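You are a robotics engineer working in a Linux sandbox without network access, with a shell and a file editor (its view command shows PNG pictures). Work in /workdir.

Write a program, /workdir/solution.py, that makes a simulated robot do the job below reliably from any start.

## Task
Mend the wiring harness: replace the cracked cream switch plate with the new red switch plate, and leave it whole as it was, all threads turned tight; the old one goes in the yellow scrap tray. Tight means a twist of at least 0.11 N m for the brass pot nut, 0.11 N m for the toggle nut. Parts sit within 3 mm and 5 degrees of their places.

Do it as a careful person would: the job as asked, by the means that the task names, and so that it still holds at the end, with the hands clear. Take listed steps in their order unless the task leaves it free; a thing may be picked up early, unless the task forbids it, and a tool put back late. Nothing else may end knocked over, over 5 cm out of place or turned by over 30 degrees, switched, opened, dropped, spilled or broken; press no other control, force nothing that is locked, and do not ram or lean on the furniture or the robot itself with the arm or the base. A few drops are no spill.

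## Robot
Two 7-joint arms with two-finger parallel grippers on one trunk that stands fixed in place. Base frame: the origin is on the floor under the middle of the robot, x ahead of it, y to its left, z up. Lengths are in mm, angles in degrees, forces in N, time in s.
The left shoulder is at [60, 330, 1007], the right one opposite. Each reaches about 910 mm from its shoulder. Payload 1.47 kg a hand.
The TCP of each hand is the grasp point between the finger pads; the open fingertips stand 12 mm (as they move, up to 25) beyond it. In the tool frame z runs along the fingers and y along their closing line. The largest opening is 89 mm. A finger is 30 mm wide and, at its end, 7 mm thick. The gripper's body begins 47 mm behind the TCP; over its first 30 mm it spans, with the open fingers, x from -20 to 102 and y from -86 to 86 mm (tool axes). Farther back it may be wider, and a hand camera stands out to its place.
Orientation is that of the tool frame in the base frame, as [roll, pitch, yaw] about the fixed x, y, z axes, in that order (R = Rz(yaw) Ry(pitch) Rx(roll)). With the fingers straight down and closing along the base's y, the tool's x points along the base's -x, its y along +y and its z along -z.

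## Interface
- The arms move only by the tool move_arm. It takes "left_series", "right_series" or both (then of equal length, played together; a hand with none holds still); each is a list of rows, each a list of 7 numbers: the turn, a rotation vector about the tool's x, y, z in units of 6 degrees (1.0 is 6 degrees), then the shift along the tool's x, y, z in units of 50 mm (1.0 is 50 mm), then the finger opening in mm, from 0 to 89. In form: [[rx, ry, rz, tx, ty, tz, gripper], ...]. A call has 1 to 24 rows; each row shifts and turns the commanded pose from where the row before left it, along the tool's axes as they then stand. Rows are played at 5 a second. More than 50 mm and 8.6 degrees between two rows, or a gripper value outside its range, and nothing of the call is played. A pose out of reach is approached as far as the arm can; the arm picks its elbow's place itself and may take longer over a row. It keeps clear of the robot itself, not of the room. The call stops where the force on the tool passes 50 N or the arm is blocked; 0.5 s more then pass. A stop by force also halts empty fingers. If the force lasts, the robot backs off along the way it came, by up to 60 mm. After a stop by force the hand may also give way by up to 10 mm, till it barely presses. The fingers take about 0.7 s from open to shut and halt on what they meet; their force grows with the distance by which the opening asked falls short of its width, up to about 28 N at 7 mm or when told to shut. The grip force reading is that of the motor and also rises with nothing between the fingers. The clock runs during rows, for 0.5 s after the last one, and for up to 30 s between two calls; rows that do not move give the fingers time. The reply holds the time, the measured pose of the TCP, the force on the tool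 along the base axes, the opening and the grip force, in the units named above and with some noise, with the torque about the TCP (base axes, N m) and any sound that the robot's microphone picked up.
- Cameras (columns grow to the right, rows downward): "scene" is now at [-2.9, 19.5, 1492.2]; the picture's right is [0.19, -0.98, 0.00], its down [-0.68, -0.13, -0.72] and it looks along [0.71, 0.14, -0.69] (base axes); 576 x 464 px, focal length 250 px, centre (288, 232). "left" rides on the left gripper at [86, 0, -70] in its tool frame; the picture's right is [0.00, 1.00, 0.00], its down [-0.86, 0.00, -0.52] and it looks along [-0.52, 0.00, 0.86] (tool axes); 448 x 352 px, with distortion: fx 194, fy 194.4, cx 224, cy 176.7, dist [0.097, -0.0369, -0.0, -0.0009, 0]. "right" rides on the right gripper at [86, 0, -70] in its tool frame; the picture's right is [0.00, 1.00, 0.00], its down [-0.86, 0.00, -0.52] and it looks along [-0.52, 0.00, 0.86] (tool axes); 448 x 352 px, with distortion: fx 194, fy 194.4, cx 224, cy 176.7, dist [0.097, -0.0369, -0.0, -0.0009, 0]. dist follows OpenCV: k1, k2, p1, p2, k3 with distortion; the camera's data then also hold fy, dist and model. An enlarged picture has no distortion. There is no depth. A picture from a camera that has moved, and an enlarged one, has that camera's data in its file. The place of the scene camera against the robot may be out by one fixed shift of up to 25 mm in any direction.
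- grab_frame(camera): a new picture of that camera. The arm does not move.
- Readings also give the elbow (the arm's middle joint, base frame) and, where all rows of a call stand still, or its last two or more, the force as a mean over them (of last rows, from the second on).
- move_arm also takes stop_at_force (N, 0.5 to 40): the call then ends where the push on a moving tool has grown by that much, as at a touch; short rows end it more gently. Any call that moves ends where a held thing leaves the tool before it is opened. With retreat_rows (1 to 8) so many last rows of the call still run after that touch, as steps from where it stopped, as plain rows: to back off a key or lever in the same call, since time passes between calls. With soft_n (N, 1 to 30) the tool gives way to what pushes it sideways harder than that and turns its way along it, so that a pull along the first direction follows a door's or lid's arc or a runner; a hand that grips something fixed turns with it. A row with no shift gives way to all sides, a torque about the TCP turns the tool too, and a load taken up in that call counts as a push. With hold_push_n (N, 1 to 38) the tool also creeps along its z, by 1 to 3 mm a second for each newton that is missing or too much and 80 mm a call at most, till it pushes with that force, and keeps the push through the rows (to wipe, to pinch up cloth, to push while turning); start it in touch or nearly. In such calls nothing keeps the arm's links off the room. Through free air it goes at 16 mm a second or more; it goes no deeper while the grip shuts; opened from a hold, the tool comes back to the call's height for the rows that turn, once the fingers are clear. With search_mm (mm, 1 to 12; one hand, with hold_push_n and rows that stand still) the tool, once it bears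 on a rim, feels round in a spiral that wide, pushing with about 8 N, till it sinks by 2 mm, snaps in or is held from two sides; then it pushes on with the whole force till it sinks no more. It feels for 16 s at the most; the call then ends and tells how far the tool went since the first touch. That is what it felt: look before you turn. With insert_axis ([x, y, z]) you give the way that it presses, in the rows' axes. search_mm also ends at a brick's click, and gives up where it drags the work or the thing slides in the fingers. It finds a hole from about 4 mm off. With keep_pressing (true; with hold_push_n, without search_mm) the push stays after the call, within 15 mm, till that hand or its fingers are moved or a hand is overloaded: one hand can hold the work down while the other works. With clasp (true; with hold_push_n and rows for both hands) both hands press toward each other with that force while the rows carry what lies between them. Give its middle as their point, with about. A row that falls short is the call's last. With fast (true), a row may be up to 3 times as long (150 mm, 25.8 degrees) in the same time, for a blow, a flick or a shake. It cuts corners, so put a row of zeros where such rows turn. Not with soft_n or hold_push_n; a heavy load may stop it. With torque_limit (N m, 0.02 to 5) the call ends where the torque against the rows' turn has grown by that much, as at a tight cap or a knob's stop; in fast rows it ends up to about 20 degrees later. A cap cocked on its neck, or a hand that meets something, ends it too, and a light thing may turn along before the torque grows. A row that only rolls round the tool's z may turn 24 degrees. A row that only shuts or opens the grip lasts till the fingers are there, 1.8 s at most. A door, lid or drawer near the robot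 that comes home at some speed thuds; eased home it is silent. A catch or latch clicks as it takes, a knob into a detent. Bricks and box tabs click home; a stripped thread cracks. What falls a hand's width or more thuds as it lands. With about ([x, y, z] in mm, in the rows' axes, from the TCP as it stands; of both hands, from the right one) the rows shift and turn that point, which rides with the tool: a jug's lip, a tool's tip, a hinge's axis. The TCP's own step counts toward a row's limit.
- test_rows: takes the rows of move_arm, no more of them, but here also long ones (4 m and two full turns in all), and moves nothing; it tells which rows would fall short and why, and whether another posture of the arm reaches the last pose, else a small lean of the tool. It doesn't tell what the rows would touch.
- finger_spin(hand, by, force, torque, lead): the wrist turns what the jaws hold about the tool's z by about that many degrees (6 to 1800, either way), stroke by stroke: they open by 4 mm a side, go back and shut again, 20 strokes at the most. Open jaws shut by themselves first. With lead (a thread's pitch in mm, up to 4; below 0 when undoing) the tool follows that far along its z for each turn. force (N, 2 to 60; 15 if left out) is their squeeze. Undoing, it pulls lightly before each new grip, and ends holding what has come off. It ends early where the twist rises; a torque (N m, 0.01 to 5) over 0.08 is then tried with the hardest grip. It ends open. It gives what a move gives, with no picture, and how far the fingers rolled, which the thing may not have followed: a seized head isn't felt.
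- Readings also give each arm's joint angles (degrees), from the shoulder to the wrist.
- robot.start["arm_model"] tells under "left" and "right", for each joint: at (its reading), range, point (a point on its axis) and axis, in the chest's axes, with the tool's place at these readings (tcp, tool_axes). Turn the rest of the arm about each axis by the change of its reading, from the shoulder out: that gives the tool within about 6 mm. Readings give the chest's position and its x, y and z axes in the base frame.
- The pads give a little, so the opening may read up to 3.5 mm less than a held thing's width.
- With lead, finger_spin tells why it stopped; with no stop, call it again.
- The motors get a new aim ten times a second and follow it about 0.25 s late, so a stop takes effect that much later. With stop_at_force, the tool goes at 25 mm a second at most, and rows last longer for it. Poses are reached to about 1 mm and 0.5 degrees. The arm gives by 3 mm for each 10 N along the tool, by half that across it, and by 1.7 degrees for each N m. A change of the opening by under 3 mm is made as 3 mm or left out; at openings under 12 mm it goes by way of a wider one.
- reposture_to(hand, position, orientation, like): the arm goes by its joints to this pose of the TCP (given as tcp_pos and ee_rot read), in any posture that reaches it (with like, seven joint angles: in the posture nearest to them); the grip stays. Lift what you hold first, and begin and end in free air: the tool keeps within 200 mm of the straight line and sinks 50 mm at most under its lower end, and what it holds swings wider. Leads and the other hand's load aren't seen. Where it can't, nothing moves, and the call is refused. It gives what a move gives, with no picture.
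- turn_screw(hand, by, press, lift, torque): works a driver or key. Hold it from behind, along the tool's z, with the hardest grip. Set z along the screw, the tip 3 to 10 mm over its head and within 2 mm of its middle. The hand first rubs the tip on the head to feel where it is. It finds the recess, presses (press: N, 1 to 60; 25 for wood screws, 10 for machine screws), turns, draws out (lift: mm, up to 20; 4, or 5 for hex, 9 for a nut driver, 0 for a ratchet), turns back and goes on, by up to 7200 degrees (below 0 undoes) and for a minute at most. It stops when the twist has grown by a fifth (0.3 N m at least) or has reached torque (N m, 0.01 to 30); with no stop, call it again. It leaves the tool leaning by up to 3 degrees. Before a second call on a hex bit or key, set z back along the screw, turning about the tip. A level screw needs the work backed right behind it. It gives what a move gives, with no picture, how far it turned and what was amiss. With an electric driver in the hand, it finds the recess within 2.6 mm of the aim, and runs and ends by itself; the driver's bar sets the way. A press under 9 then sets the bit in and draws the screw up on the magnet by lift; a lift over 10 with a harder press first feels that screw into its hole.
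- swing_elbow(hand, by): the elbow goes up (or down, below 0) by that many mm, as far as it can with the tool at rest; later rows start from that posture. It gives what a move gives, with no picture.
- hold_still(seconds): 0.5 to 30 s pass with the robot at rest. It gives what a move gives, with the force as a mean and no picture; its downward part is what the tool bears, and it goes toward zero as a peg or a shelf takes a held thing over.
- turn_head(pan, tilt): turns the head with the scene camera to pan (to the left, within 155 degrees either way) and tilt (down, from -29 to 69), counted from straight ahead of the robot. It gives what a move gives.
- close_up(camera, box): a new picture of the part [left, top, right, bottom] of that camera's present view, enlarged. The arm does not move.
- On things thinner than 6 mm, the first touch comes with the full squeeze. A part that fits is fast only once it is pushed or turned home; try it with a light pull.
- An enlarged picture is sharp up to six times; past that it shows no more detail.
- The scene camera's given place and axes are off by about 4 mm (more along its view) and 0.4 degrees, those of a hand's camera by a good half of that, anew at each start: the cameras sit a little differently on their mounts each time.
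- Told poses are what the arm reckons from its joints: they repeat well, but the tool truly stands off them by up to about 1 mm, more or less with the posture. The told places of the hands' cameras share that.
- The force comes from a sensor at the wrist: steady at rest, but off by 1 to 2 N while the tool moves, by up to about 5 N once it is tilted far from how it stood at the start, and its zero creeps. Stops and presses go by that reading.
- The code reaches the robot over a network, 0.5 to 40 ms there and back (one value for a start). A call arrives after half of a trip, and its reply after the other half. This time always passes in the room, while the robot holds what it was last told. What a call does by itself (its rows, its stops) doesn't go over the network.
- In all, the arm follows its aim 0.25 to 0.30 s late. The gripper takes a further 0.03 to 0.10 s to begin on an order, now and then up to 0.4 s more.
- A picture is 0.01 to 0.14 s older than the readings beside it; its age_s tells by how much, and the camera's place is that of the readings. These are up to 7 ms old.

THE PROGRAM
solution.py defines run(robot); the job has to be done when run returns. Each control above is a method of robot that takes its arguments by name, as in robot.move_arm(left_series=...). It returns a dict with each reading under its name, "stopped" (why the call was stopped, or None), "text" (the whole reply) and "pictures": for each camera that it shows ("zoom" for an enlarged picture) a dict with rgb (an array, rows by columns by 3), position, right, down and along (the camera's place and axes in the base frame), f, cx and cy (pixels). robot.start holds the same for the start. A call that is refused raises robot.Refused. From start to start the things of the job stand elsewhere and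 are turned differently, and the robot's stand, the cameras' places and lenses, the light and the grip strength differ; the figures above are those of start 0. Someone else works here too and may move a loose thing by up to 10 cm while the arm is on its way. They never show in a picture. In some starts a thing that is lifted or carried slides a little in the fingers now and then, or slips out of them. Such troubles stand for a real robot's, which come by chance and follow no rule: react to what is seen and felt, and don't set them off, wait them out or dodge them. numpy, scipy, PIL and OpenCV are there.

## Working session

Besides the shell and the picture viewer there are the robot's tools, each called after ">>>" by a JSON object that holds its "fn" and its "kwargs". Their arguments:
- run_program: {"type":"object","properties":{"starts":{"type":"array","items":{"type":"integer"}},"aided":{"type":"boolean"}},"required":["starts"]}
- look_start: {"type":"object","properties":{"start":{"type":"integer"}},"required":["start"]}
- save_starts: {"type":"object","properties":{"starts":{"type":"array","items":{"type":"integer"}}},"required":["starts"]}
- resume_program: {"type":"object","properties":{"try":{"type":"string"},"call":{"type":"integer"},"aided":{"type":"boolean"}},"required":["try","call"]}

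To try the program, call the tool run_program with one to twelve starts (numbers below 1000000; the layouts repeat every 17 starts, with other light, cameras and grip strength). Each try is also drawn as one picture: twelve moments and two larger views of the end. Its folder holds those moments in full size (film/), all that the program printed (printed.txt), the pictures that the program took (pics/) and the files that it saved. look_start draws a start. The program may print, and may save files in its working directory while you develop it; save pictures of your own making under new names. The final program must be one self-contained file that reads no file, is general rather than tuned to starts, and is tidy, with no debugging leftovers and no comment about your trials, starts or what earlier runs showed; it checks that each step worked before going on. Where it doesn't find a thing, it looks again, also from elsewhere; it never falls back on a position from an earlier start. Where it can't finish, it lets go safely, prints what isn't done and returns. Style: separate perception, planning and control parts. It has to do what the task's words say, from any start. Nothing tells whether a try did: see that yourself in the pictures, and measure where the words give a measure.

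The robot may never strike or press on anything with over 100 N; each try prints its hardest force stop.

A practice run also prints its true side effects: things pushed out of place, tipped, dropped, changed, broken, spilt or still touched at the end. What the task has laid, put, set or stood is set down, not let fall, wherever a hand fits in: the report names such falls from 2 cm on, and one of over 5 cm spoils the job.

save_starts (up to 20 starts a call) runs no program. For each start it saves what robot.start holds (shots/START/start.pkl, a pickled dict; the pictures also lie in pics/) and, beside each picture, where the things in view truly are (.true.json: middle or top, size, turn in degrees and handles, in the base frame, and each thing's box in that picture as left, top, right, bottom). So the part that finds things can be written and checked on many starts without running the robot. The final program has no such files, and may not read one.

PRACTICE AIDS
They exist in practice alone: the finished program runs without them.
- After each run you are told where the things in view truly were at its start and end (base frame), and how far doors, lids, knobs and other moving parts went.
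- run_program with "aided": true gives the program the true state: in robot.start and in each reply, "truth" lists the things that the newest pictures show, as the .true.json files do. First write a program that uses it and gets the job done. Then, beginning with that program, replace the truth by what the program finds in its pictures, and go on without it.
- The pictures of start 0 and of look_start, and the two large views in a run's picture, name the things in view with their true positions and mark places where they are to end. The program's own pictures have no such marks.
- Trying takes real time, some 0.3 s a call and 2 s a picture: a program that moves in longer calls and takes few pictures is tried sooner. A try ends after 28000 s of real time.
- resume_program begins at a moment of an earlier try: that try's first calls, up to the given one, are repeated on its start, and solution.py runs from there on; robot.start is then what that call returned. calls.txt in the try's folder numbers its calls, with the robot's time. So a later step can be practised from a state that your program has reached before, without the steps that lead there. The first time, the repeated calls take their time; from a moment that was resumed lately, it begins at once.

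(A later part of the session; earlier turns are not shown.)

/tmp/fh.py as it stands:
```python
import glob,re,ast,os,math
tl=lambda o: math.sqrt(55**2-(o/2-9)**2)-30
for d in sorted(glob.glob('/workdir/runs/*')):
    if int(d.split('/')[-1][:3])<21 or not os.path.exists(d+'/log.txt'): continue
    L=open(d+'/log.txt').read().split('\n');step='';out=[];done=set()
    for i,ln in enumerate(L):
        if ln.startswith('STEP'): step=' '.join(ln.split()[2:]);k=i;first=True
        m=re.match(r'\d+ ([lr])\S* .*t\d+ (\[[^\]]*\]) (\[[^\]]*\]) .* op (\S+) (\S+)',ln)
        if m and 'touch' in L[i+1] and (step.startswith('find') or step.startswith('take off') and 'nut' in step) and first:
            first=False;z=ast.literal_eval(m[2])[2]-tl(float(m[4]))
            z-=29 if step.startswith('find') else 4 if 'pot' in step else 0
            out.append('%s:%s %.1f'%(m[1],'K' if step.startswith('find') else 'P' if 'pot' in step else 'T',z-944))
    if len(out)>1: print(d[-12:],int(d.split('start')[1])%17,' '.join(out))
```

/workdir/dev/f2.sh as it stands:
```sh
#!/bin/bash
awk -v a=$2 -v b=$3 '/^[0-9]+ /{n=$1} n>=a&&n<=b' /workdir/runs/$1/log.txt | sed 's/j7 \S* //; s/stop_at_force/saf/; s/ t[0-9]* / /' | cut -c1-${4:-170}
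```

```bash
cd /workdir; python3 /tmp/fh.py; cat dev/hook.py dev/hook2.py; ls runs/045_start71; cat runs/045_start71/printed.txt | head -60; grep -n STEP runs/045_start71/log.txt
```

```text
/023_start12 12 r:K 0.0 r:P 0.7 r:P 0.6 r:T 0.8
s/023_start9 9 r:K -0.2 r:P 0.3 r:P 0.2 l:T 0.6
/024_start12 12 r:K 0.2 r:P 0.5 r:P 0.6 r:T 0.6
/024_start17 0 r:K 0.1 r:P 0.7 r:P 0.7 r:T 1.0
/024_start19 2 r:K 0.3 r:P 0.8 r:P 0.9 r:T 1.0
/024_start20 3 r:K 0.4 r:P 0.8 r:P 0.8 r:T 1.0
s/024_start4 4 r:K 0.2 r:P 0.8 r:P 0.5 r:T 0.7
s/024_start6 6 r:K 0.2 r:P 0.9 r:P 0.8 r:T 0.7
s/024_start9 9 r:K -0.1 r:P 0.3 r:P 0.1 l:T 0.8
/025_start18 1 r:K 0.5 r:P 1.0 r:P 1.0 r:T 0.9
/025_start19 2 r:K 0.3 r:P 0.8 r:P 0.8 r:T 1.1
/025_start21 4 r:K 0.1 r:P 0.4 r:P 0.3 r:T 0.7
/025_start22 5 r:K 0.4 r:P 1.0 r:P 0.8 r:T 1.0
/025_start24 7 r:K -0.1 r:P 0.4 r:P 0.5 r:T 0.4
s/025_start9 9 r:K -0.2 r:P 0.3 r:P 0.4 l:T 0.7
/029_start26 9 r:K -0.3 r:P -0.1 r:P 0.2 l:T 0.0
/029_start28 11 r:K -0.3 r:P 0.2 r:P 0.1 r:T 0.4
/029_start29 12 r:K 0.4 r:P 1.1 r:P 1.2 r:T 1.6
/029_start30 13 r:K 0.2 r:P 0.5 r:P 0.6 r:T 0.7
/045_start38 4 r:K 0.0 r:P 0.4 r:P 0.5 r:T 0.3
/045_start39 5 r:K 0.1 r:P 0.8 r:P 0.6 r:T 0.9
/045_start40 6 r:K -0.7 r:P 0.1 r:P 0.0 r:T 0.0
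/045_start41 7 r:K 0.5 r:P 0.8 r:P 0.9 r:T 0.9
/045_start54 3 r:K -0.4 r:P 0.3 r:P 0.4 r:T 0.4
/045_start60 9 r:K 1.8 r:P 2.0 r:P 2.1 l:T 1.0
/045_start71 3 r:K -2.2 r:P -1.8 r:P -1.8 r:T -2.0
/045_start77 9 r:K 0.2 r:P 0.6 r:P 0.6 l:T 0.6

import builtins,time,pickle,os
np.set_printoptions(precision=2,suppress=True,linewidth=200)
_log=open('log.txt','w')
def log(*a): builtins.print(*a,file=_log,flush=True)
def short(r,names=('knob','nut','washer','switch plate','holder','tray','rest','peg')):
    return ' '.join('%s%s/%d/%d'%(t['name'].split()[-2][:3]+t['name'].split()[-1][:3],[int(v) for v in t['centre']],t.get('yaw',0),t.get('tilt',0)) for t in r.get('truth',[]) if any(n in t['name'] for n in names) and 'centre' in t).replace(', ',',')
class Spy:
    def __init__(s,robot):
        s._r=robot;s.start=robot.start;s.Refused=robot.Refused;s.n=0;s.seen=set();s.last=robot.start;s.truth=robot.start.get('truth');s.side='right';s.k=0
    def __getattr__(s,name):
        f=getattr(s._r,name)
        def call(**kw):
            r=f(**kw);s.n+=1
            if 'truth' in r:s.truth=r['truth']
            if 'clock' in r:
                s.last=r
                h=kw.get('hand') or ('left' if 'left_series' in kw else 'right')
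                o={k:v for k,v in kw.items() if 'series' not in k and k not in('hand','position','orientation','like','insert_axis')}
                n=len(kw.get(h+'_series',[]))
                log('%d %s%s %s t%.0f'%(s.n,h[0],n or ' '+name,o or '',r['clock']),r[h+'_tcp_pos'],r[h+'_ee_rot'],'j7',r[h+'_joint angles'][6],'F',r[h+'_force'],'Tz',r[h+'_wrist_torque'][2],'op',r[h+'_opening'],r[h+'_finger_force'])
                for ln in r['text'].split('\n'):
                    if not ln.startswith(('clock','left_','right_','chest','head pan','left joints','right joints')): log('     >>',ln[:150].replace('the force on the tool changed by as much as was asked','touch').split('; the commanded')[0])
            for c,p in r.get('pictures',{}).items():
                s.k+=1
                h=kw.get('camera','scene')
                L=s.last
                pickle.dump(dict(p,camera=h,truth=r.get('truth'),call=s.n,**({'tcp':L[h+'_tcp_pos'],'rpy':L[h+'_ee_rot'],'op':L[h+'_opening']} if h!='scene' else {})),open('p%04d.pkl'%s.n,'wb'))
                log('%d pic %s'%(s.n,h))
            now=set(short(r).split())
            if now-s.seen: log('     TRUTH',' '.join(sorted(now-s.seen)))
            s.seen=now|{x for x in s.seen if x[:6] not in {y[:6] for y in now}} if now else s.seen
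            return r
        return call
def thing(robot,name): return [t for t in robot.truth if t['name']==name]
def snap(a,P,width):
    d=a.axes.T@(np.array(P)-a.pos)-[86,0,-70];z=d@[-.515,0,.857]
    u,v=224+194*d[1]/z,176.7+194*(d@[-.857,0,-.515])/z
    w=min(448,max(75,width*194/z));h=w*352/448
    u=min(max(u,w/2),448-w/2);v=min(max(v,h/2),352-h/2)
    return a.robot.close_up(camera=a.side,box=[u-w/2,v-h/2,u+w/2,v+h/2])
def guarded(f):
    def run(robot):
        import traceback
        try: return f(Spy(robot))
        except Exception as e:
            log(traceback.format_exc()); builtins.print('EXC',repr(e)[:200],traceback.extract_tb(e.__traceback__)[1].lineno)
    return run

# ---- dev instrumentation ----
def _wrap_vision():
    g=globals();depth=[0]
    def inst(name):
        f=g[name]
        def w(view,*a,**k):
            depth[0]+=1
            try: m=f(view,*a,**k)
            finally: depth[0]-=1
            if depth[0]==0:
                p=m.pose;tv=turn_vector(p.axes@yawed(-p.yaw)) if name!='held_pose' else turn_vector(downward(0)@p.axes)
                log('  SEE',sys._getframe(1).f_code.co_name,name,p.pos,'yaw %.1f'%p.yaw,tv,'q%.2f'%m.quality)
                sh=a[0]+a[1] if name=='find_oblong' else a[0]
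                P=view.tool.carrying(p) if name=='held_pose' else p
                if not hasattr(view,'im'): view.im=np.ascontiguousarray(view.rgb[...,::-1].astype(np.uint8))
                _,px,_=view.edge_lines(sh,P,5)
                for q,s in zip(px,view.shows(px)):
                    if np.abs(q).max()<2000: cv2.circle(view.im,(int(q[0]*16),int(q[1]*16)),8,(0,255,0) if s else (255,0,255),-1,cv2.LINE_AA,4)
                view.txt=getattr(view,'txt',0)+1
                cv2.putText(view.im,'%d %s q%.2f'%(SPY[0].n,sys._getframe(1).f_code.co_name,m.quality),(3,14*view.txt),0,0.45,(0,255,255),1)
                cv2.imwrite('v%04d.jpg'%SPY[0].n,view.im)
                pickle.dump(dict(eye=(view.eye.pos,view.eye.axes),tool=(view.tool.pos,view.tool.axes) if hasattr(view,'tool') else None,free=np.packbits(view.free)),open('e%04d.pkl'%SPY[0].n,'wb'))
            return m
        g[name]=w
    for n in ('search','find_oblong','held_pose'): inst(n)
import sys
SPY=[None]
_wrap_vision()
_lp=locate_part
def locate_part(views,kind,line,last):
    m=_lp(views,kind,line,last);foot=line[0];mid=m.pose.place(kind.height/2*UP)
    log('  LOC',SPY[0].n,kind.name,mid,'tilt %.0f dir %.0f q%.2f'%(m.pose.tilt,bearing(m.pose.axes[:,2]),m.quality))
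    ims=[]
    for v in views:
        im=np.ascontiguousarray(v.rgb[...,::-1].astype(np.uint8))
        for q in v.edge_lines(kind.shape,m.pose,5)[1]: cv2.circle(im,(int(q[0]*16),int(q[1]*16)),8,(0,255,0),-1,cv2.LINE_AA,4)
        ims.append(im)
    im=np.hstack(ims);cv2.putText(im,'%d q%.2f t%.0f'%(SPY[0].n,m.quality,m.pose.tilt),(3,14),0,0.5,(0,255,255),1);cv2.imwrite('l%04d.jpg'%SPY[0].n,im)
    pickle.dump(dict(views=[dict(rgb=v.rgb.astype(np.uint8),eye=(v.eye.pos,v.eye.axes),f=v.focal,c=v.centre,free=np.packbits(v.free)) for v in views],kind=kind.name,foot=foot,line=line,last=last,truth=SPY[0].truth),open('l%04d.pkl'%SPY[0].n,'wb'))
    return m
_la=look_alikes
def look_alikes(view,shape,poses,reach,step,**k):
    t=time.time();ms=_la(view,shape,poses,reach,step,**k)
    log('  ALIKE',SPY[0].n,'%.0fs'%(time.time()-t),' '.join('%s/%d/%.2f'%(m.pose.pos.astype(int),m.pose.tilt,m.quality) for m in ms[:6]))
    pickle.dump(dict(eye=(view.eye.pos,view.eye.axes),tool=None,free=np.packbits(view.free),mid=poses[0].pos),open('e%04d.pkl'%SPY[0].n,'wb'))
    return ms
_print=print
def print(*a):
    e=sys.exc_info()[1]
    if e is not None and not isinstance(e,Fault): import traceback;log(traceback.format_exc())
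    log('PRINT',SPY[0].n,*a);_print(SPY[0].n,*a)
_attempt=Job.attempt
def attempt(self,name,step,args):
    log('STEP',SPY[0].n,name);return _attempt(self,name,step,args)
Job.attempt=attempt
_run=run
@guarded
def run(robot):
    SPY[0]=robot
    _run(robot);_print('clock',robot.last['clock'])
calls.txt
e0006.pkl
e0008.pkl
e0010.pkl
e0012.pkl
e0015.pkl
e0017.pkl
e0019.pkl
e0035.pkl
e0039.pkl
e0055.pkl
e0059.pkl
e0120.pkl
e0124.pkl
e0183.pkl
e0187.pkl
e0246.pkl
e0250.pkl
e0269.pkl
e0273.pkl
e0292.pkl
e0296.pkl
e0300.pkl
e0302.pkl
e0304.pkl
e0307.pkl
e0319.pkl
e0328.pkl
e0331.pkl
e0334.pkl
e0345.pkl
e0349.pkl
e0357.pkl
e0360.pkl
e0363.pkl
e0373.pkl
e0376.pkl
e0386.pkl
e0389.pkl
e0399.pkl
e0402.pkl
e0412.pkl
e0415.pkl
e0425.pkl
e0428.pkl
e0438.pkl
e0441.pkl
e0451.pkl
e0454.pkl
e0466.pkl
e0470.pkl
e0479.pkl
e0485.pkl
e0497.pkl
e0512.pkl
e0524.pkl
e0541.pkl
e0553.pkl
e0557.pkl
e0576.pkl
e0647.pkl
e0659.pkl
e0746.pkl
e0758.pkl
e0834.pkl
e0846.pkl
e0867.pkl
e0879.pkl
film
film.png
l0562.jpg
l0562.pkl
log.txt
p0001.pkl
p0002.pkl
p0006.pkl
p0008.pkl
p0010.pkl
p0012.pkl
p0017.pkl
p0019.pkl
p0035.pkl
p0039.pkl
p0055.pkl
p0059.pkl
p0120.pkl
p0124.pkl
p0183.pkl
p0187.pkl
p0246.pkl
p0250.pkl
p0269.pkl
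p0273.pkl
p0292.pkl
p0296.pkl
p0300.pkl
p0302.pkl
p0304.pkl
p0307.pkl
p0319.pkl
p0328.pkl
p0331.pkl
p0334.pkl
p0345.pkl
p0349.pkl
p0357.pkl
p0360.pkl
p0363.pkl
p0373.pkl
p0376.pkl
p0386.pkl
p0389.pkl
p0399.pkl
p0402.pkl
p0412.pkl
p0415.pkl
p0425.pkl
p0428.pkl
p0438.pkl
p0441.pkl
p0451.pkl
p0454.pkl
p0466.pkl
p0470.pkl
p0479.pkl
p0485.pkl
p0497.pkl
p0512.pkl
p0524.pkl
p0541.pkl
p0553.pkl
p0557.pkl
p0560.pkl
p0562.pkl
p0576.pkl
p0647.pkl
p0659.pkl
p0746.pkl
p0758.pkl
p0834.pkl
p0846.pkl
p0867.pkl
p0879.pkl
pics
printed.txt
solution.py
v0006.jpg
v0008.jpg
v0010.jpg
v0012.jpg
v0015.jpg
v0017.jpg
v0019.jpg
v0035.jpg
v0039.jpg
v0055.jpg
v0059.jpg
v0120.jpg
v0124.jpg
v0183.jpg
v0187.jpg
v0246.jpg
v0250.jpg
v0269.jpg
v0273.jpg
v0292.jpg
v0296.jpg
v0300.jpg
v0302.jpg
v0304.jpg
v0307.jpg
v0319.jpg
v0328.jpg
v0331.jpg
v0334.jpg
v0345.jpg
v0349.jpg
v0357.jpg
v0360.jpg
v0363.jpg
v0373.jpg
v0376.jpg
v0386.jpg
v0389.jpg
v0399.jpg
v0402.jpg
v0412.jpg
v0415.jpg
v0425.jpg
v0428.jpg
v0438.jpg
v0441.jpg
v0451.jpg
v0454.jpg
v0466.jpg
v0470.jpg
v0479.jpg
v0485.jpg
v0497.jpg
v0512.jpg
v0524.jpg
v0541.jpg
v0553.jpg
v0576.jpg
v0647.jpg
v0659.jpg
v0746.jpg
v0758.jpg
v0834.jpg
v0846.jpg
v0867.jpg
v0879.jpg
357 fit the new plate: the new plate does not lie flat on the holder
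368 fit the new plate: the fingers closed to 40.3 mm where 38 mm were expected
381 fit the new plate: the fingers closed to 40.3 mm where 38 mm were expected
394 fit the new plate: the fingers closed to 40.3 mm where 38 mm were expected
407 fit the new plate: the fingers closed to 40.3 mm where 38 mm were expected
420 fit the new plate: the fingers closed to 40.3 mm where 38 mm were expected
433 fit the new plate: the fingers closed to 40.3 mm where 38 mm were expected
446 fit the new plate: the fingers closed to 40.3 mm where 38 mm were expected
547 put back a brass pot nut: the fingers closed to 0.0 mm where 17 mm were expected
640 brass pot nut: tight with 0.19 N m
740 brass pot nut: tight with 0.18 N m
829 toggle nut: tight with 0.20 N m
901 Done.
clock 1407.2
3:STEP 2 find the things
28:STEP 17 take off a knob
51:STEP 35 take off a knob
76:STEP 55 take off a brass pot nut
146:STEP 120 take off a brass pot nut
214:STEP 183 take off a toggle nut
282:STEP 246 take off a washer
310:STEP 269 take off a washer
338:STEP 292 lay the old plate in the tray
384:STEP 328 fit the new plate
576:STEP 479 put back a washer
614:STEP 509 put back a washer
651:STEP 538 put back a brass pot nut
770:STEP 642 put back a brass pot nut
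880:STEP 742 put back a toggle nut
979:STEP 831 put back a knob
1023:STEP 864 put back a knob
1068:STEP 898 withdraw
```

```bash
cd /workdir; dev/f2.sh 045_start71 0 36 200; echo ......; dev/f2.sh 045_start71 328 382 200;  echo ......; dev/f2.sh 045_start71 446 480 200
```

```text
1 pic left
2 pic right
STEP 2 find the things
3 l13  [279.6, 339.3, 1199.3] [-180.0, -0.2, -89.7] F [0.1, -0.1, 0.0] Tz 0.0 op 88.7 0.0
4 r13  [279.4, -339.3, 1199.9] [-180.0, 0.1, 89.9] F [0.3, 0.1, -0.1] Tz -0.02 op 88.7 0.1
5 r turn_head {'pan': 0, 'tilt': 45} [279.3, -339.6, 1199.9] [179.9, -0.1, 90.0] F [0.0, 0.2, 0.2] Tz 0.0 op 88.7 0.1
6 pic scene
  SEE find search [602.37 -16.86 945.  ] yaw 93.0 [ 0.  0. -0.] q0.82
  SEE find search [669.64 182.19 905.86] yaw 6.0 [ 0.  0. -0.] q0.90
  SEE find search [720.3   12.46 917.76] yaw 84.8 [0. 0. 0.] q0.87
7 r14  [602.2, -17.3, 1031.4] [179.9, 0.1, 92.9] F [0.0, 0.0, 0.0] Tz 0.0 op 88.7 0.0
8 pic right
  SEE view_holder find_oblong [591.93 -11.   942.55] yaw 89.7 [ 0.  0. -0.] q0.95
9 r24  [592.1, -11.3, 1028.7] [-179.8, -0.1, -90.5] F [-0.1, 0.0, 0.1] Tz 0.0 op 88.7 0.0
10 pic right
  SEE view_holder find_oblong [588.29 -11.63 942.36] yaw 89.8 [ 0.  0. -0.] q0.96
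11 r24  [591.7, -11.3, 1029.0] [179.9, -0.2, 89.5] F [-0.2, 0.0, 0.2] Tz 0.0 op 88.7 0.2
12 pic right
  SEE view_holder find_oblong [591.47 -11.06 942.36] yaw 89.7 [ 0.  0. -0.] q0.95
13 r2  [589.9, -12.0, 1009.8] [-179.9, 0.0, 89.6] F [0.1, -0.2, 0.0] Tz 0.0 op 0.0 20.8
14 r24 {'saf': 2.0} [590.0, -12.2, 995.1] [-179.9, 0.0, 89.6] F [-0.1, 0.0, 0.5] Tz 0.0 op 0.0 20.8
     >> stopped in row 18 (right hand): touch
15 r1  [589.9, -12.4, 1003.8] [-179.9, 0.0, 89.6] F [0.1, -0.2, 0.1] Tz 0.0 op 0.0 20.6
  SEE find search [ 669.14 -200.45  908.12] yaw 0.4 [0. 0. 0.] q0.97
16 r6  [656.4, -195.8, 1028.8] [180.0, -0.1, 89.7] F [0.0, -0.4, -0.2] Tz 0.01 op 88.7 0.0
17 pic right
  SEE find_peg_board find_oblong [ 651.86 -190.17  905.84] yaw -0.2 [0. 0. 0.] q0.89
STEP 17 take off a knob
18 r5  [589.2, -75.6, 1005.0] [180.0, -0.1, 89.7] F [0.2, 0.0, 0.0] Tz -0.01 op 29.6 0.0
19 pic right
  SEE sight_post search [590.74 -11.4  941.84] yaw 89.8 [ 0.  0. -0.] q0.70
20 r2  [590.3, -66.4, 1004.9] [-179.9, -0.1, 89.7] F [0.1, -0.1, 0.1] Tz 0.01 op 29.6 0.0
21 r reposture_to  [590.1, -65.3, 1005.0] [-179.9, -0.1, 89.7] F [0.2, -0.1, 0.1] Tz 0.0 op 29.6 0.0
22 r7 {'saf': 4.0} [590.4, -65.2, 979.4] [-179.9, -0.1, 89.7] F [0.1, 0.0, 0.0] Tz 0.0 op 29.6 0.1
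23 r1  [590.4, -65.2, 979.7] [-179.9, -0.1, 89.7] F [0.0, 0.0, 0.5] Tz 0.0 op 18.8 25.5
24 r2  [590.5, -65.2, 985.7] [-179.9, -0.1, 89.7] F [0.0, -0.1, -0.1] Tz 0.01 op 18.8 25.8
     >> heard: pop
25 r6 {'saf': 8.0} [590.6, -65.5, 997.8] [-179.9, -0.1, 89.7] F [0.1, -0.1, -0.3] Tz 0.0 op 18.8 26.0
26 r2 {'saf': 8.0} [590.1, -65.5, 1005.3] [-179.9, -0.1, 89.7] F [0.1, -0.2, -0.3] Tz 0.0 op 18.8 26.3
27 r8  [598.6, -329.6, 1004.5] [-180.0, 0.0, 89.6] F [0.0, -0.2, -0.1] Tz 0.01 op 18.8 25.6
28 r12 {'saf': 5.0} [598.7, -329.4, 949.0] [-179.9, 0.1, 89.7] F [0.0, -0.1, -0.1] Tz 0.0 op 18.8 25.6
29 r7 {'saf': 3.0} [598.9, -329.0, 930.2] [-179.9, 0.1, 89.7] F [-0.2, -0.2, -0.1] Tz 0.0 op 18.8 25.9
30 r15 {'saf': 2.0} [598.5, -329.3, 924.9] [-179.9, 0.1, 89.7] F [0.1, -0.2, 0.5] Tz 0.0 op 18.8 25.8
     >> stopped in row 8 (right hand): touch
31 r1  [598.5, -329.3, 924.9] [-179.9, 0.1, 89.7] F [-0.1, -0.2, 0.4] Tz 0.0 op 18.8 25.8
32 r1  [598.5, -329.3, 924.8] [-179.9, 0.1, 89.7] F [-0.1, -0.1, 0.2] Tz 0.0 op 28.1 0.2
33 r3  [598.6, -329.2, 955.4] [180.0, 0.1, 89.7] F [0.0, 0.0, 0.2] Tz 0.0 op 28.1 0.0
34 r2  [598.7, -329.6, 957.5] [-179.9, 0.1, 89.7] F [0.1, -0.1, 0.0] Tz 0.0 op 28.1 0.2
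35 pic right
  SEE sight_part search [ 598.41 -329.02  898.82] yaw 0.0 [0. 0. 0.] q0.93
STEP 35 take off a knob
36 r3  [598.2, -329.6, 988.1] [180.0, 0.1, 89.7] F [-0.3, -0.1, 0.2] Tz 0.01 op 28.1 0.0
......
328 pic left
  SEE sight_plate find_oblong [662.23 194.6  901.77] yaw -175.8 [ 0.07 -1.29 -0.  ] q0.96
STEP 328 fit the new plate
329 l12  [661.7, 40.7, 1013.4] [180.0, -0.1, -95.3] F [-0.1, -0.1, 0.2] Tz 0.01 op 88.7 0.0
330 l reposture_to  [661.4, 40.9, 1014.4] [-180.0, -0.1, -95.4] F [-0.1, -0.3, 0.3] Tz 0.01 op 88.7 0.1
331 pic left
  SEE sight_plate find_oblong [708.37  19.13 914.  ] yaw 86.5 [0.41 0.09 0.  ] q0.95
332 l7  [708.9, 25.7, 1004.9] [179.9, -44.6, -93.3] F [0.1, 0.0, 0.1] Tz 0.01 op 47.6 0.0
333 l10 {'saf': 5.0} [708.9, 25.2, 959.3] [179.9, -44.6, -93.3] F [-0.2, -0.1, 0.2] Tz 0.04 op 47.6 0.1
334 pic left
  SEE pick_plate search [707.99  17.09 915.28] yaw 86.3 [0.01 0.   0.  ] q0.96
335 l2  [708.5, 23.7, 960.1] [179.9, -45.1, -93.9] F [-0.1, -0.2, 0.1] Tz 0.02 op 47.6 0.1
336 l reposture_to  [708.4, 23.8, 959.9] [179.9, -45.1, -93.9] F [-0.1, -0.1, 0.1] Tz 0.02 op 47.6 0.0
337 l6 {'saf': 3.0} [708.3, 23.7, 944.2] [179.9, -45.1, -93.9] F [0.1, -0.1, 0.1] Tz 0.0 op 47.6 0.0
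338 l9 {'saf': 2.0} [708.2, 23.8, 935.6] [179.9, -45.1, -93.8] F [0.1, -0.1, 0.2] Tz 0.01 op 47.6 0.0
339 l1  [708.3, 23.8, 935.9] [-180.0, -45.1, -93.9] F [0.1, -0.1, 0.2] Tz 0.02 op 38.0 26.0
340 l6 {'saf': 8.0} [708.4, 23.5, 947.4] [-180.0, -45.1, -93.9] F [0.1, 0.0, -0.2] Tz 0.01 op 38.0 26.2
341 l1 {'saf': 8.0} [708.4, 23.6, 947.1] [179.9, -45.1, -93.9] F [-0.1, -0.1, 0.0] Tz 0.02 op 38.0 25.4
342 l6 {'saf': 8.0} [708.2, 23.4, 959.5] [-180.0, -45.1, -93.9] F [0.1, -0.1, -0.5] Tz 0.0 op 38.0 26.4
343 l12 {'saf': 8.0} [708.3, 23.3, 1014.2] [179.8, -45.0, -93.8] F [-0.1, -0.2, -0.5] Tz 0.01 op 38.0 25.6
344 l6  [548.2, 36.6, 1014.8] [-179.9, -45.1, -90.3] F [-0.1, -0.1, -0.3] Tz 0.02 op 38.0 25.7
345 pic left
  SEE look held_pose [-8.83  0.9  20.96] yaw -179.8 [  0.05 -45.1   -0.13] q0.95
  SEE sight_holder_past_plate search [590.15 -11.4  941.84] yaw 90.0 [0. 0. 0.] q0.80
346 l3  [591.1, -2.6, 1015.1] [-180.0, -45.1, -89.8] F [0.0, 0.0, -0.3] Tz 0.0 op 38.0 25.8
347 l reposture_to  [591.2, -2.5, 1014.8] [-180.0, -45.1, -89.8] F [-0.2, -0.1, -0.3] Tz 0.03 op 38.0 25.8
348 l13 {'saf': 3.0} [591.1, -2.5, 976.0] [179.9, -45.1, -89.8] F [0.0, -0.2, -0.2] Tz 0.01 op 38.0 26.1
349 pic left
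  SEE sight_stems search [590.3  -11.18 941.84] yaw 90.1 [ 0.  0. -0.] q0.78
350 l18 {'saf': 2.0} [591.3, -2.8, 974.9] [179.9, -45.1, -89.8] F [-0.1, 0.1, 0.7] Tz 0.01 op 38.0 25.7
     >> stopped in row 4 (left hand): touch
351 l3 {'hold_push_n': 4.0, 'search_mm': 2.0} [590.8, -4.3, 962.8] [-179.4, -45.3, -90.4] F [0.0, -0.3, 1.1] Tz 0.0 op 38.0 25.6
     >> the left tool went since the first touch: [-0.9, -1.4, -11.9]
     >> stopped in row 3 (left hand): it sank and bears again, or is held from two sides
352 l reposture_to  [590.9, -4.1, 962.7] [179.9, -45.3, -89.9] F [-0.1, -0.1, 0.2] Tz 0.01 op 38.0 26.1
353 l1  [590.9, -4.1, 962.7] [179.9, -45.3, -89.8] F [0.0, -0.2, 0.1] Tz 0.01 op 46.4 0.0
354 l3  [590.7, -4.1, 993.1] [-180.0, -45.3, -89.9] F [0.1, -0.4, 0.0] Tz -0.01 op 46.4 0.0
355 l2  [590.8, -4.1, 1005.3] [179.9, -45.3, -89.9] F [0.0, -0.1, -0.1] Tz 0.01 op 46.4 0.0
356 l7  [590.6, -13.1, 1015.0] [179.9, 0.1, -89.9] F [-0.2, -0.3, 0.0] Tz 0.0 op 88.7 0.0
357 pic left
  SEE sight_plate find_oblong [590.4   -8.78 941.91] yaw 90.2 [-0.02 -0.02  0.  ] q0.95
PRINT 357 fit the new plate: the new plate does not lie flat on the holder
358 l1  [590.7, -12.8, 1014.9] [179.9, 0.1, -90.0] F [-0.2, -0.3, -0.1] Tz 0.0 op 88.7 0.1
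359 l2  [590.6, -8.7, 1014.4] [179.8, 0.1, -90.0] F [-0.3, -0.3, -0.1] Tz 0.0 op 88.7 0.0
360 pic left
  SEE sight_plate find_oblong [590.46  -8.9  942.09] yaw 90.2 [-0.13 -0.04  0.  ] q0.94
361 l1  [590.7, -8.7, 1014.7] [179.9, 0.1, -89.9] F [-0.2, -0.2, -0.1] Tz 0.0 op 47.6 0.0
362 l7 {'saf': 5.0} [591.0, -8.9, 984.3] [179.8, 0.1, -89.9] F [-0.2, -0.3, 0.0] Tz 0.0 op 47.6 0.0
363 pic left
  SEE pick_plate search [590.44  -9.18 941.78] yaw 90.2 [ 0.02 -0.   -0.  ] q0.87
364 l2  [590.9, -9.0, 984.5] [179.9, 0.1, -89.9] F [-0.2, -0.3, 0.0] Tz 0.0 op 47.6 0.1
365 l reposture_to  [590.3, -9.1, 984.9] [179.9, 0.0, -89.9] F [-0.2, -0.2, 0.1] Tz 0.0 op 47.6 0.0
366 l6 {'saf': 3.0} [589.9, -8.7, 967.6] [179.8, 0.1, -89.9] F [-0.1, -0.3, 0.1] Tz -0.01 op 47.6 0.1
367 l9 {'saf': 2.0} [590.5, -9.5, 958.9] [179.8, 0.1, -89.9] F [-0.2, -0.3, 0.1] Tz 0.0 op 47.6 0.0
368 l1  [592.0, -8.4, 959.6] [-179.5, 0.0, -89.3] F [3.3, -1.4, -0.4] Tz 0.26 op 40.3 25.7
PRINT 368 fit the new plate: the fingers closed to 40.3 mm where 38 mm were expected
369 l1  [590.0, -9.5, 958.7] [180.0, 0.0, -89.8] F [-0.1, -0.3, 0.2] Tz -0.01 op 47.6 0.1
370 l3  [589.8, -9.0, 988.9] [180.0, 0.0, -89.8] F [0.0, -0.3, 0.0] Tz -0.01 op 47.6 0.0
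371 l2  [590.7, -8.9, 1004.8] [180.0, 0.0, -89.8] F [-0.2, -0.2, 0.1] Tz -0.01 op 47.6 0.0
372 l2  [589.8, -9.3, 1014.7] [180.0, 0.0, -89.7] F [0.0, -0.3, 0.1] Tz -0.01 op 88.7 0.1
373 pic left
  SEE sight_plate find_oblong [590.48  -8.83 941.81] yaw 90.1 [-0.04 -0.    0.  ] q0.94
374 l1  [589.9, -9.3, 1014.9] [-179.9, 0.0, -89.7] F [0.0, -0.1, 0.1] Tz -0.01 op 48.4 0.0
375 l7 {'saf': 5.0} [590.3, -8.1, 984.5] [-179.9, 0.0, -89.7] F [-0.1, -0.2, 0.1] Tz 0.0 op 48.4 0.1
376 pic left
  SEE pick_plate search [590.51  -8.85 941.82] yaw 90.1 [ 0.06 -0.   -0.  ] q0.87
377 l2  [590.2, -8.3, 984.4] [-179.9, 0.0, -89.7] F [-0.1, -0.3, 0.0] Tz 0.0 op 48.4 0.0
378 l reposture_to  [590.2, -8.3, 984.4] [-179.9, 0.0, -89.7] F [-0.1, -0.2, 0.0] Tz 0.0 op 48.4 0.0
379 l6 {'saf': 3.0} [590.1, -8.7, 967.4] [180.0, 0.0, -89.7] F [0.0, -0.2, 0.0] Tz 0.0 op 48.4 0.0
380 l9 {'saf': 2.0} [590.6, -8.7, 958.4] [180.0, 0.0, -89.7] F [0.1, -0.3, 0.1] Tz 0.0 op 48.4 0.1
381 l1  [591.9, -8.2, 959.0] [-179.6, -0.1, -89.4] F [4.1, -2.1, -1.0] Tz 0.29 op 40.3 25.6
PRINT 381 fit the new plate: the fingers closed to 40.3 mm where 38 mm were expected
382 l1  [591.8, -8.1, 959.0] [-179.4, -0.1, -89.1] F [0.0, -0.3, 0.1] Tz 0.0 op 48.7 0.2
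......
446 l1  [591.7, -8.0, 959.4] [-179.3, -0.2, -89.5] F [2.9, -1.0, -0.2] Tz 0.23 op 40.3 25.7
PRINT 446 fit the new plate: the fingers closed to 40.3 mm where 38 mm were expected
447 l1  [590.4, -8.3, 958.3] [-179.8, -0.2, -89.9] F [0.1, -0.2, -0.2] Tz 0.0 op 47.6 0.0
448 l3  [589.8, -8.2, 989.2] [-179.8, -0.2, -90.0] F [0.0, -0.1, -0.3] Tz 0.0 op 47.6 0.0
449 l2  [590.0, -8.8, 1004.5] [-179.8, -0.2, -90.0] F [0.1, -0.1, -0.3] Tz -0.01 op 47.6 0.1
450 l2  [590.3, -8.3, 1014.8] [-179.8, -0.2, -89.9] F [0.1, -0.1, -0.2] Tz 0.0 op 88.7 0.1
451 pic left
  SEE sight_plate find_oblong [590.22  -8.75 941.87] yaw 90.0 [-0.03 -0.03  0.  ] q0.94
452 l1  [590.3, -8.3, 1014.8] [-179.8, -0.2, -89.9] F [0.1, 0.0, -0.3] Tz 0.0 op 47.6 0.0
453 l7 {'saf': 5.0} [590.2, -8.6, 983.6] [-179.9, -0.1, -89.9] F [0.2, -0.1, -0.2] Tz 0.0 op 47.6 0.0
454 pic left
  SEE pick_plate search [590.2   -8.71 941.88] yaw 90.0 [ 0.04 -0.   -0.  ] q0.87
455 l2  [590.2, -8.8, 984.0] [-179.8, -0.2, -89.9] F [0.0, 0.0, -0.2] Tz 0.0 op 47.6 0.1
456 l reposture_to  [590.2, -8.9, 983.9] [-179.8, -0.2, -89.9] F [0.1, -0.1, -0.2] Tz 0.0 op 47.6 0.1
457 l6 {'saf': 3.0} [590.4, -8.9, 967.5] [-179.8, -0.2, -89.9] F [0.1, 0.0, -0.1] Tz 0.0 op 47.6 0.0
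458 l9 {'saf': 2.0} [590.1, -8.7, 959.0] [-179.8, -0.2, -89.9] F [0.2, -0.1, -0.2] Tz -0.01 op 47.6 0.0
459 l1  [590.3, -8.3, 963.5] [-179.2, -0.1, -89.8] F [-0.4, 1.5, 6.4] Tz 0.14 op 38.0 25.7
460 l6 {'saf': 8.0} [590.1, -8.8, 971.0] [-180.0, 0.0, -90.1] F [0.5, -0.3, -0.6] Tz 0.02 op 38.0 25.7
461 l1 {'saf': 8.0} [590.1, -8.6, 970.9] [-180.0, 0.0, -90.1] F [0.4, -0.2, -0.5] Tz 0.01 op 38.0 25.8
462 l6 {'saf': 8.0} [590.2, -8.6, 982.9] [-180.0, 0.0, -90.1] F [0.0, -0.1, -0.5] Tz 0.0 op 38.0 25.6
463 l6 {'saf': 8.0} [590.1, -8.3, 1009.7] [-180.0, 0.1, -90.1] F [0.0, 0.0, -0.6] Tz -0.01 op 38.0 25.8
464 l3  [547.2, -10.7, 1010.1] [-179.2, 0.0, -89.6] F [0.1, 0.0, -0.4] Tz -0.01 op 38.0 26.0
465 l reposture_to  [547.1, -10.9, 1014.5] [-179.2, 0.0, -89.6] F [0.2, 0.0, -0.7] Tz -0.01 op 38.0 26.4
466 pic left
  SEE look held_pose [ 1.25  1.21 21.64] yaw -179.8 [ 0.8  -0.1  -0.19] q0.87
  SEE sight_holder_past_plate search [589.85  -9.22 941.84] yaw 89.9 [ 0.  0. -0.] q0.72
467 l3  [590.3, -7.5, 1014.8] [-179.2, 0.0, -89.6] F [0.0, -0.2, -0.5] Tz -0.01 op 38.0 25.5
468 l reposture_to  [590.3, -7.6, 1014.8] [-179.2, 0.0, -89.6] F [0.0, -0.2, -0.5] Tz -0.01 op 38.0 26.2
469 l13 {'saf': 3.0} [591.0, -7.6, 976.8] [-179.2, 0.0, -89.6] F [0.0, -0.1, -0.4] Tz 0.0 op 38.0 25.9
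470 pic left
  SEE sight_stems search [589.9   -9.07 941.84] yaw 89.9 [0. 0. 0.] q0.64
471 l2  [591.0, -7.8, 976.9] [-179.2, 0.0, -90.1] F [0.0, -0.1, -0.5] Tz 0.0 op 38.0 25.7
472 l18 {'saf': 2.0} [591.4, -8.1, 973.6] [-179.3, 0.0, -90.1] F [-0.1, -0.3, 0.2] Tz 0.0 op 38.0 25.9
     >> stopped in row 7 (left hand): touch
473 l3 {'hold_push_n': 4.0, 'search_mm': 2.0} [589.5, -8.6, 964.2] [-178.7, -0.2, -90.0] F [-0.5, -1.1, 0.5] Tz 0.05 op 38.0 26.4
     >> the left tool went since the first touch: [-1.6, -0.1, -9.6]
     >> stopped in row 3 (left hand): it sank and bears again, or is held from two sides
474 l reposture_to  [589.7, -8.5, 964.4] [-179.1, -0.3, -90.0] F [-0.3, -0.5, 0.2] Tz 0.0 op 38.0 26.2
475 l1  [589.7, -8.5, 964.4] [-179.1, -0.3, -90.5] F [0.0, -0.3, -0.4] Tz 0.0 op 46.1 0.1
476 l3  [588.9, -8.3, 995.1] [-179.1, -0.3, -90.5] F [-0.1, -0.2, -0.6] Tz -0.01 op 46.1 0.1
477 l2  [589.3, -8.3, 1004.9] [-179.1, -0.3, -90.5] F [-0.2, -0.2, -0.5] Tz 0.0 op 46.1 0.1
478 l2  [588.7, -9.3, 1014.9] [-179.8, 0.2, -90.4] F [0.0, -0.3, -0.4] Tz -0.01 op 88.4 0.0
479 pic left
  SEE sight_plate find_oblong [589.53  -8.78 941.95] yaw 89.9 [-0.14  0.    0.  ] q0.94
STEP 479 put back a washer
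480 l4  [573.1, -0.4, 1100.2] [-179.8, 0.2, -90.4] F [-0.2, -0.1, -0.4] Tz 0.0 op 88.4 0.0
```

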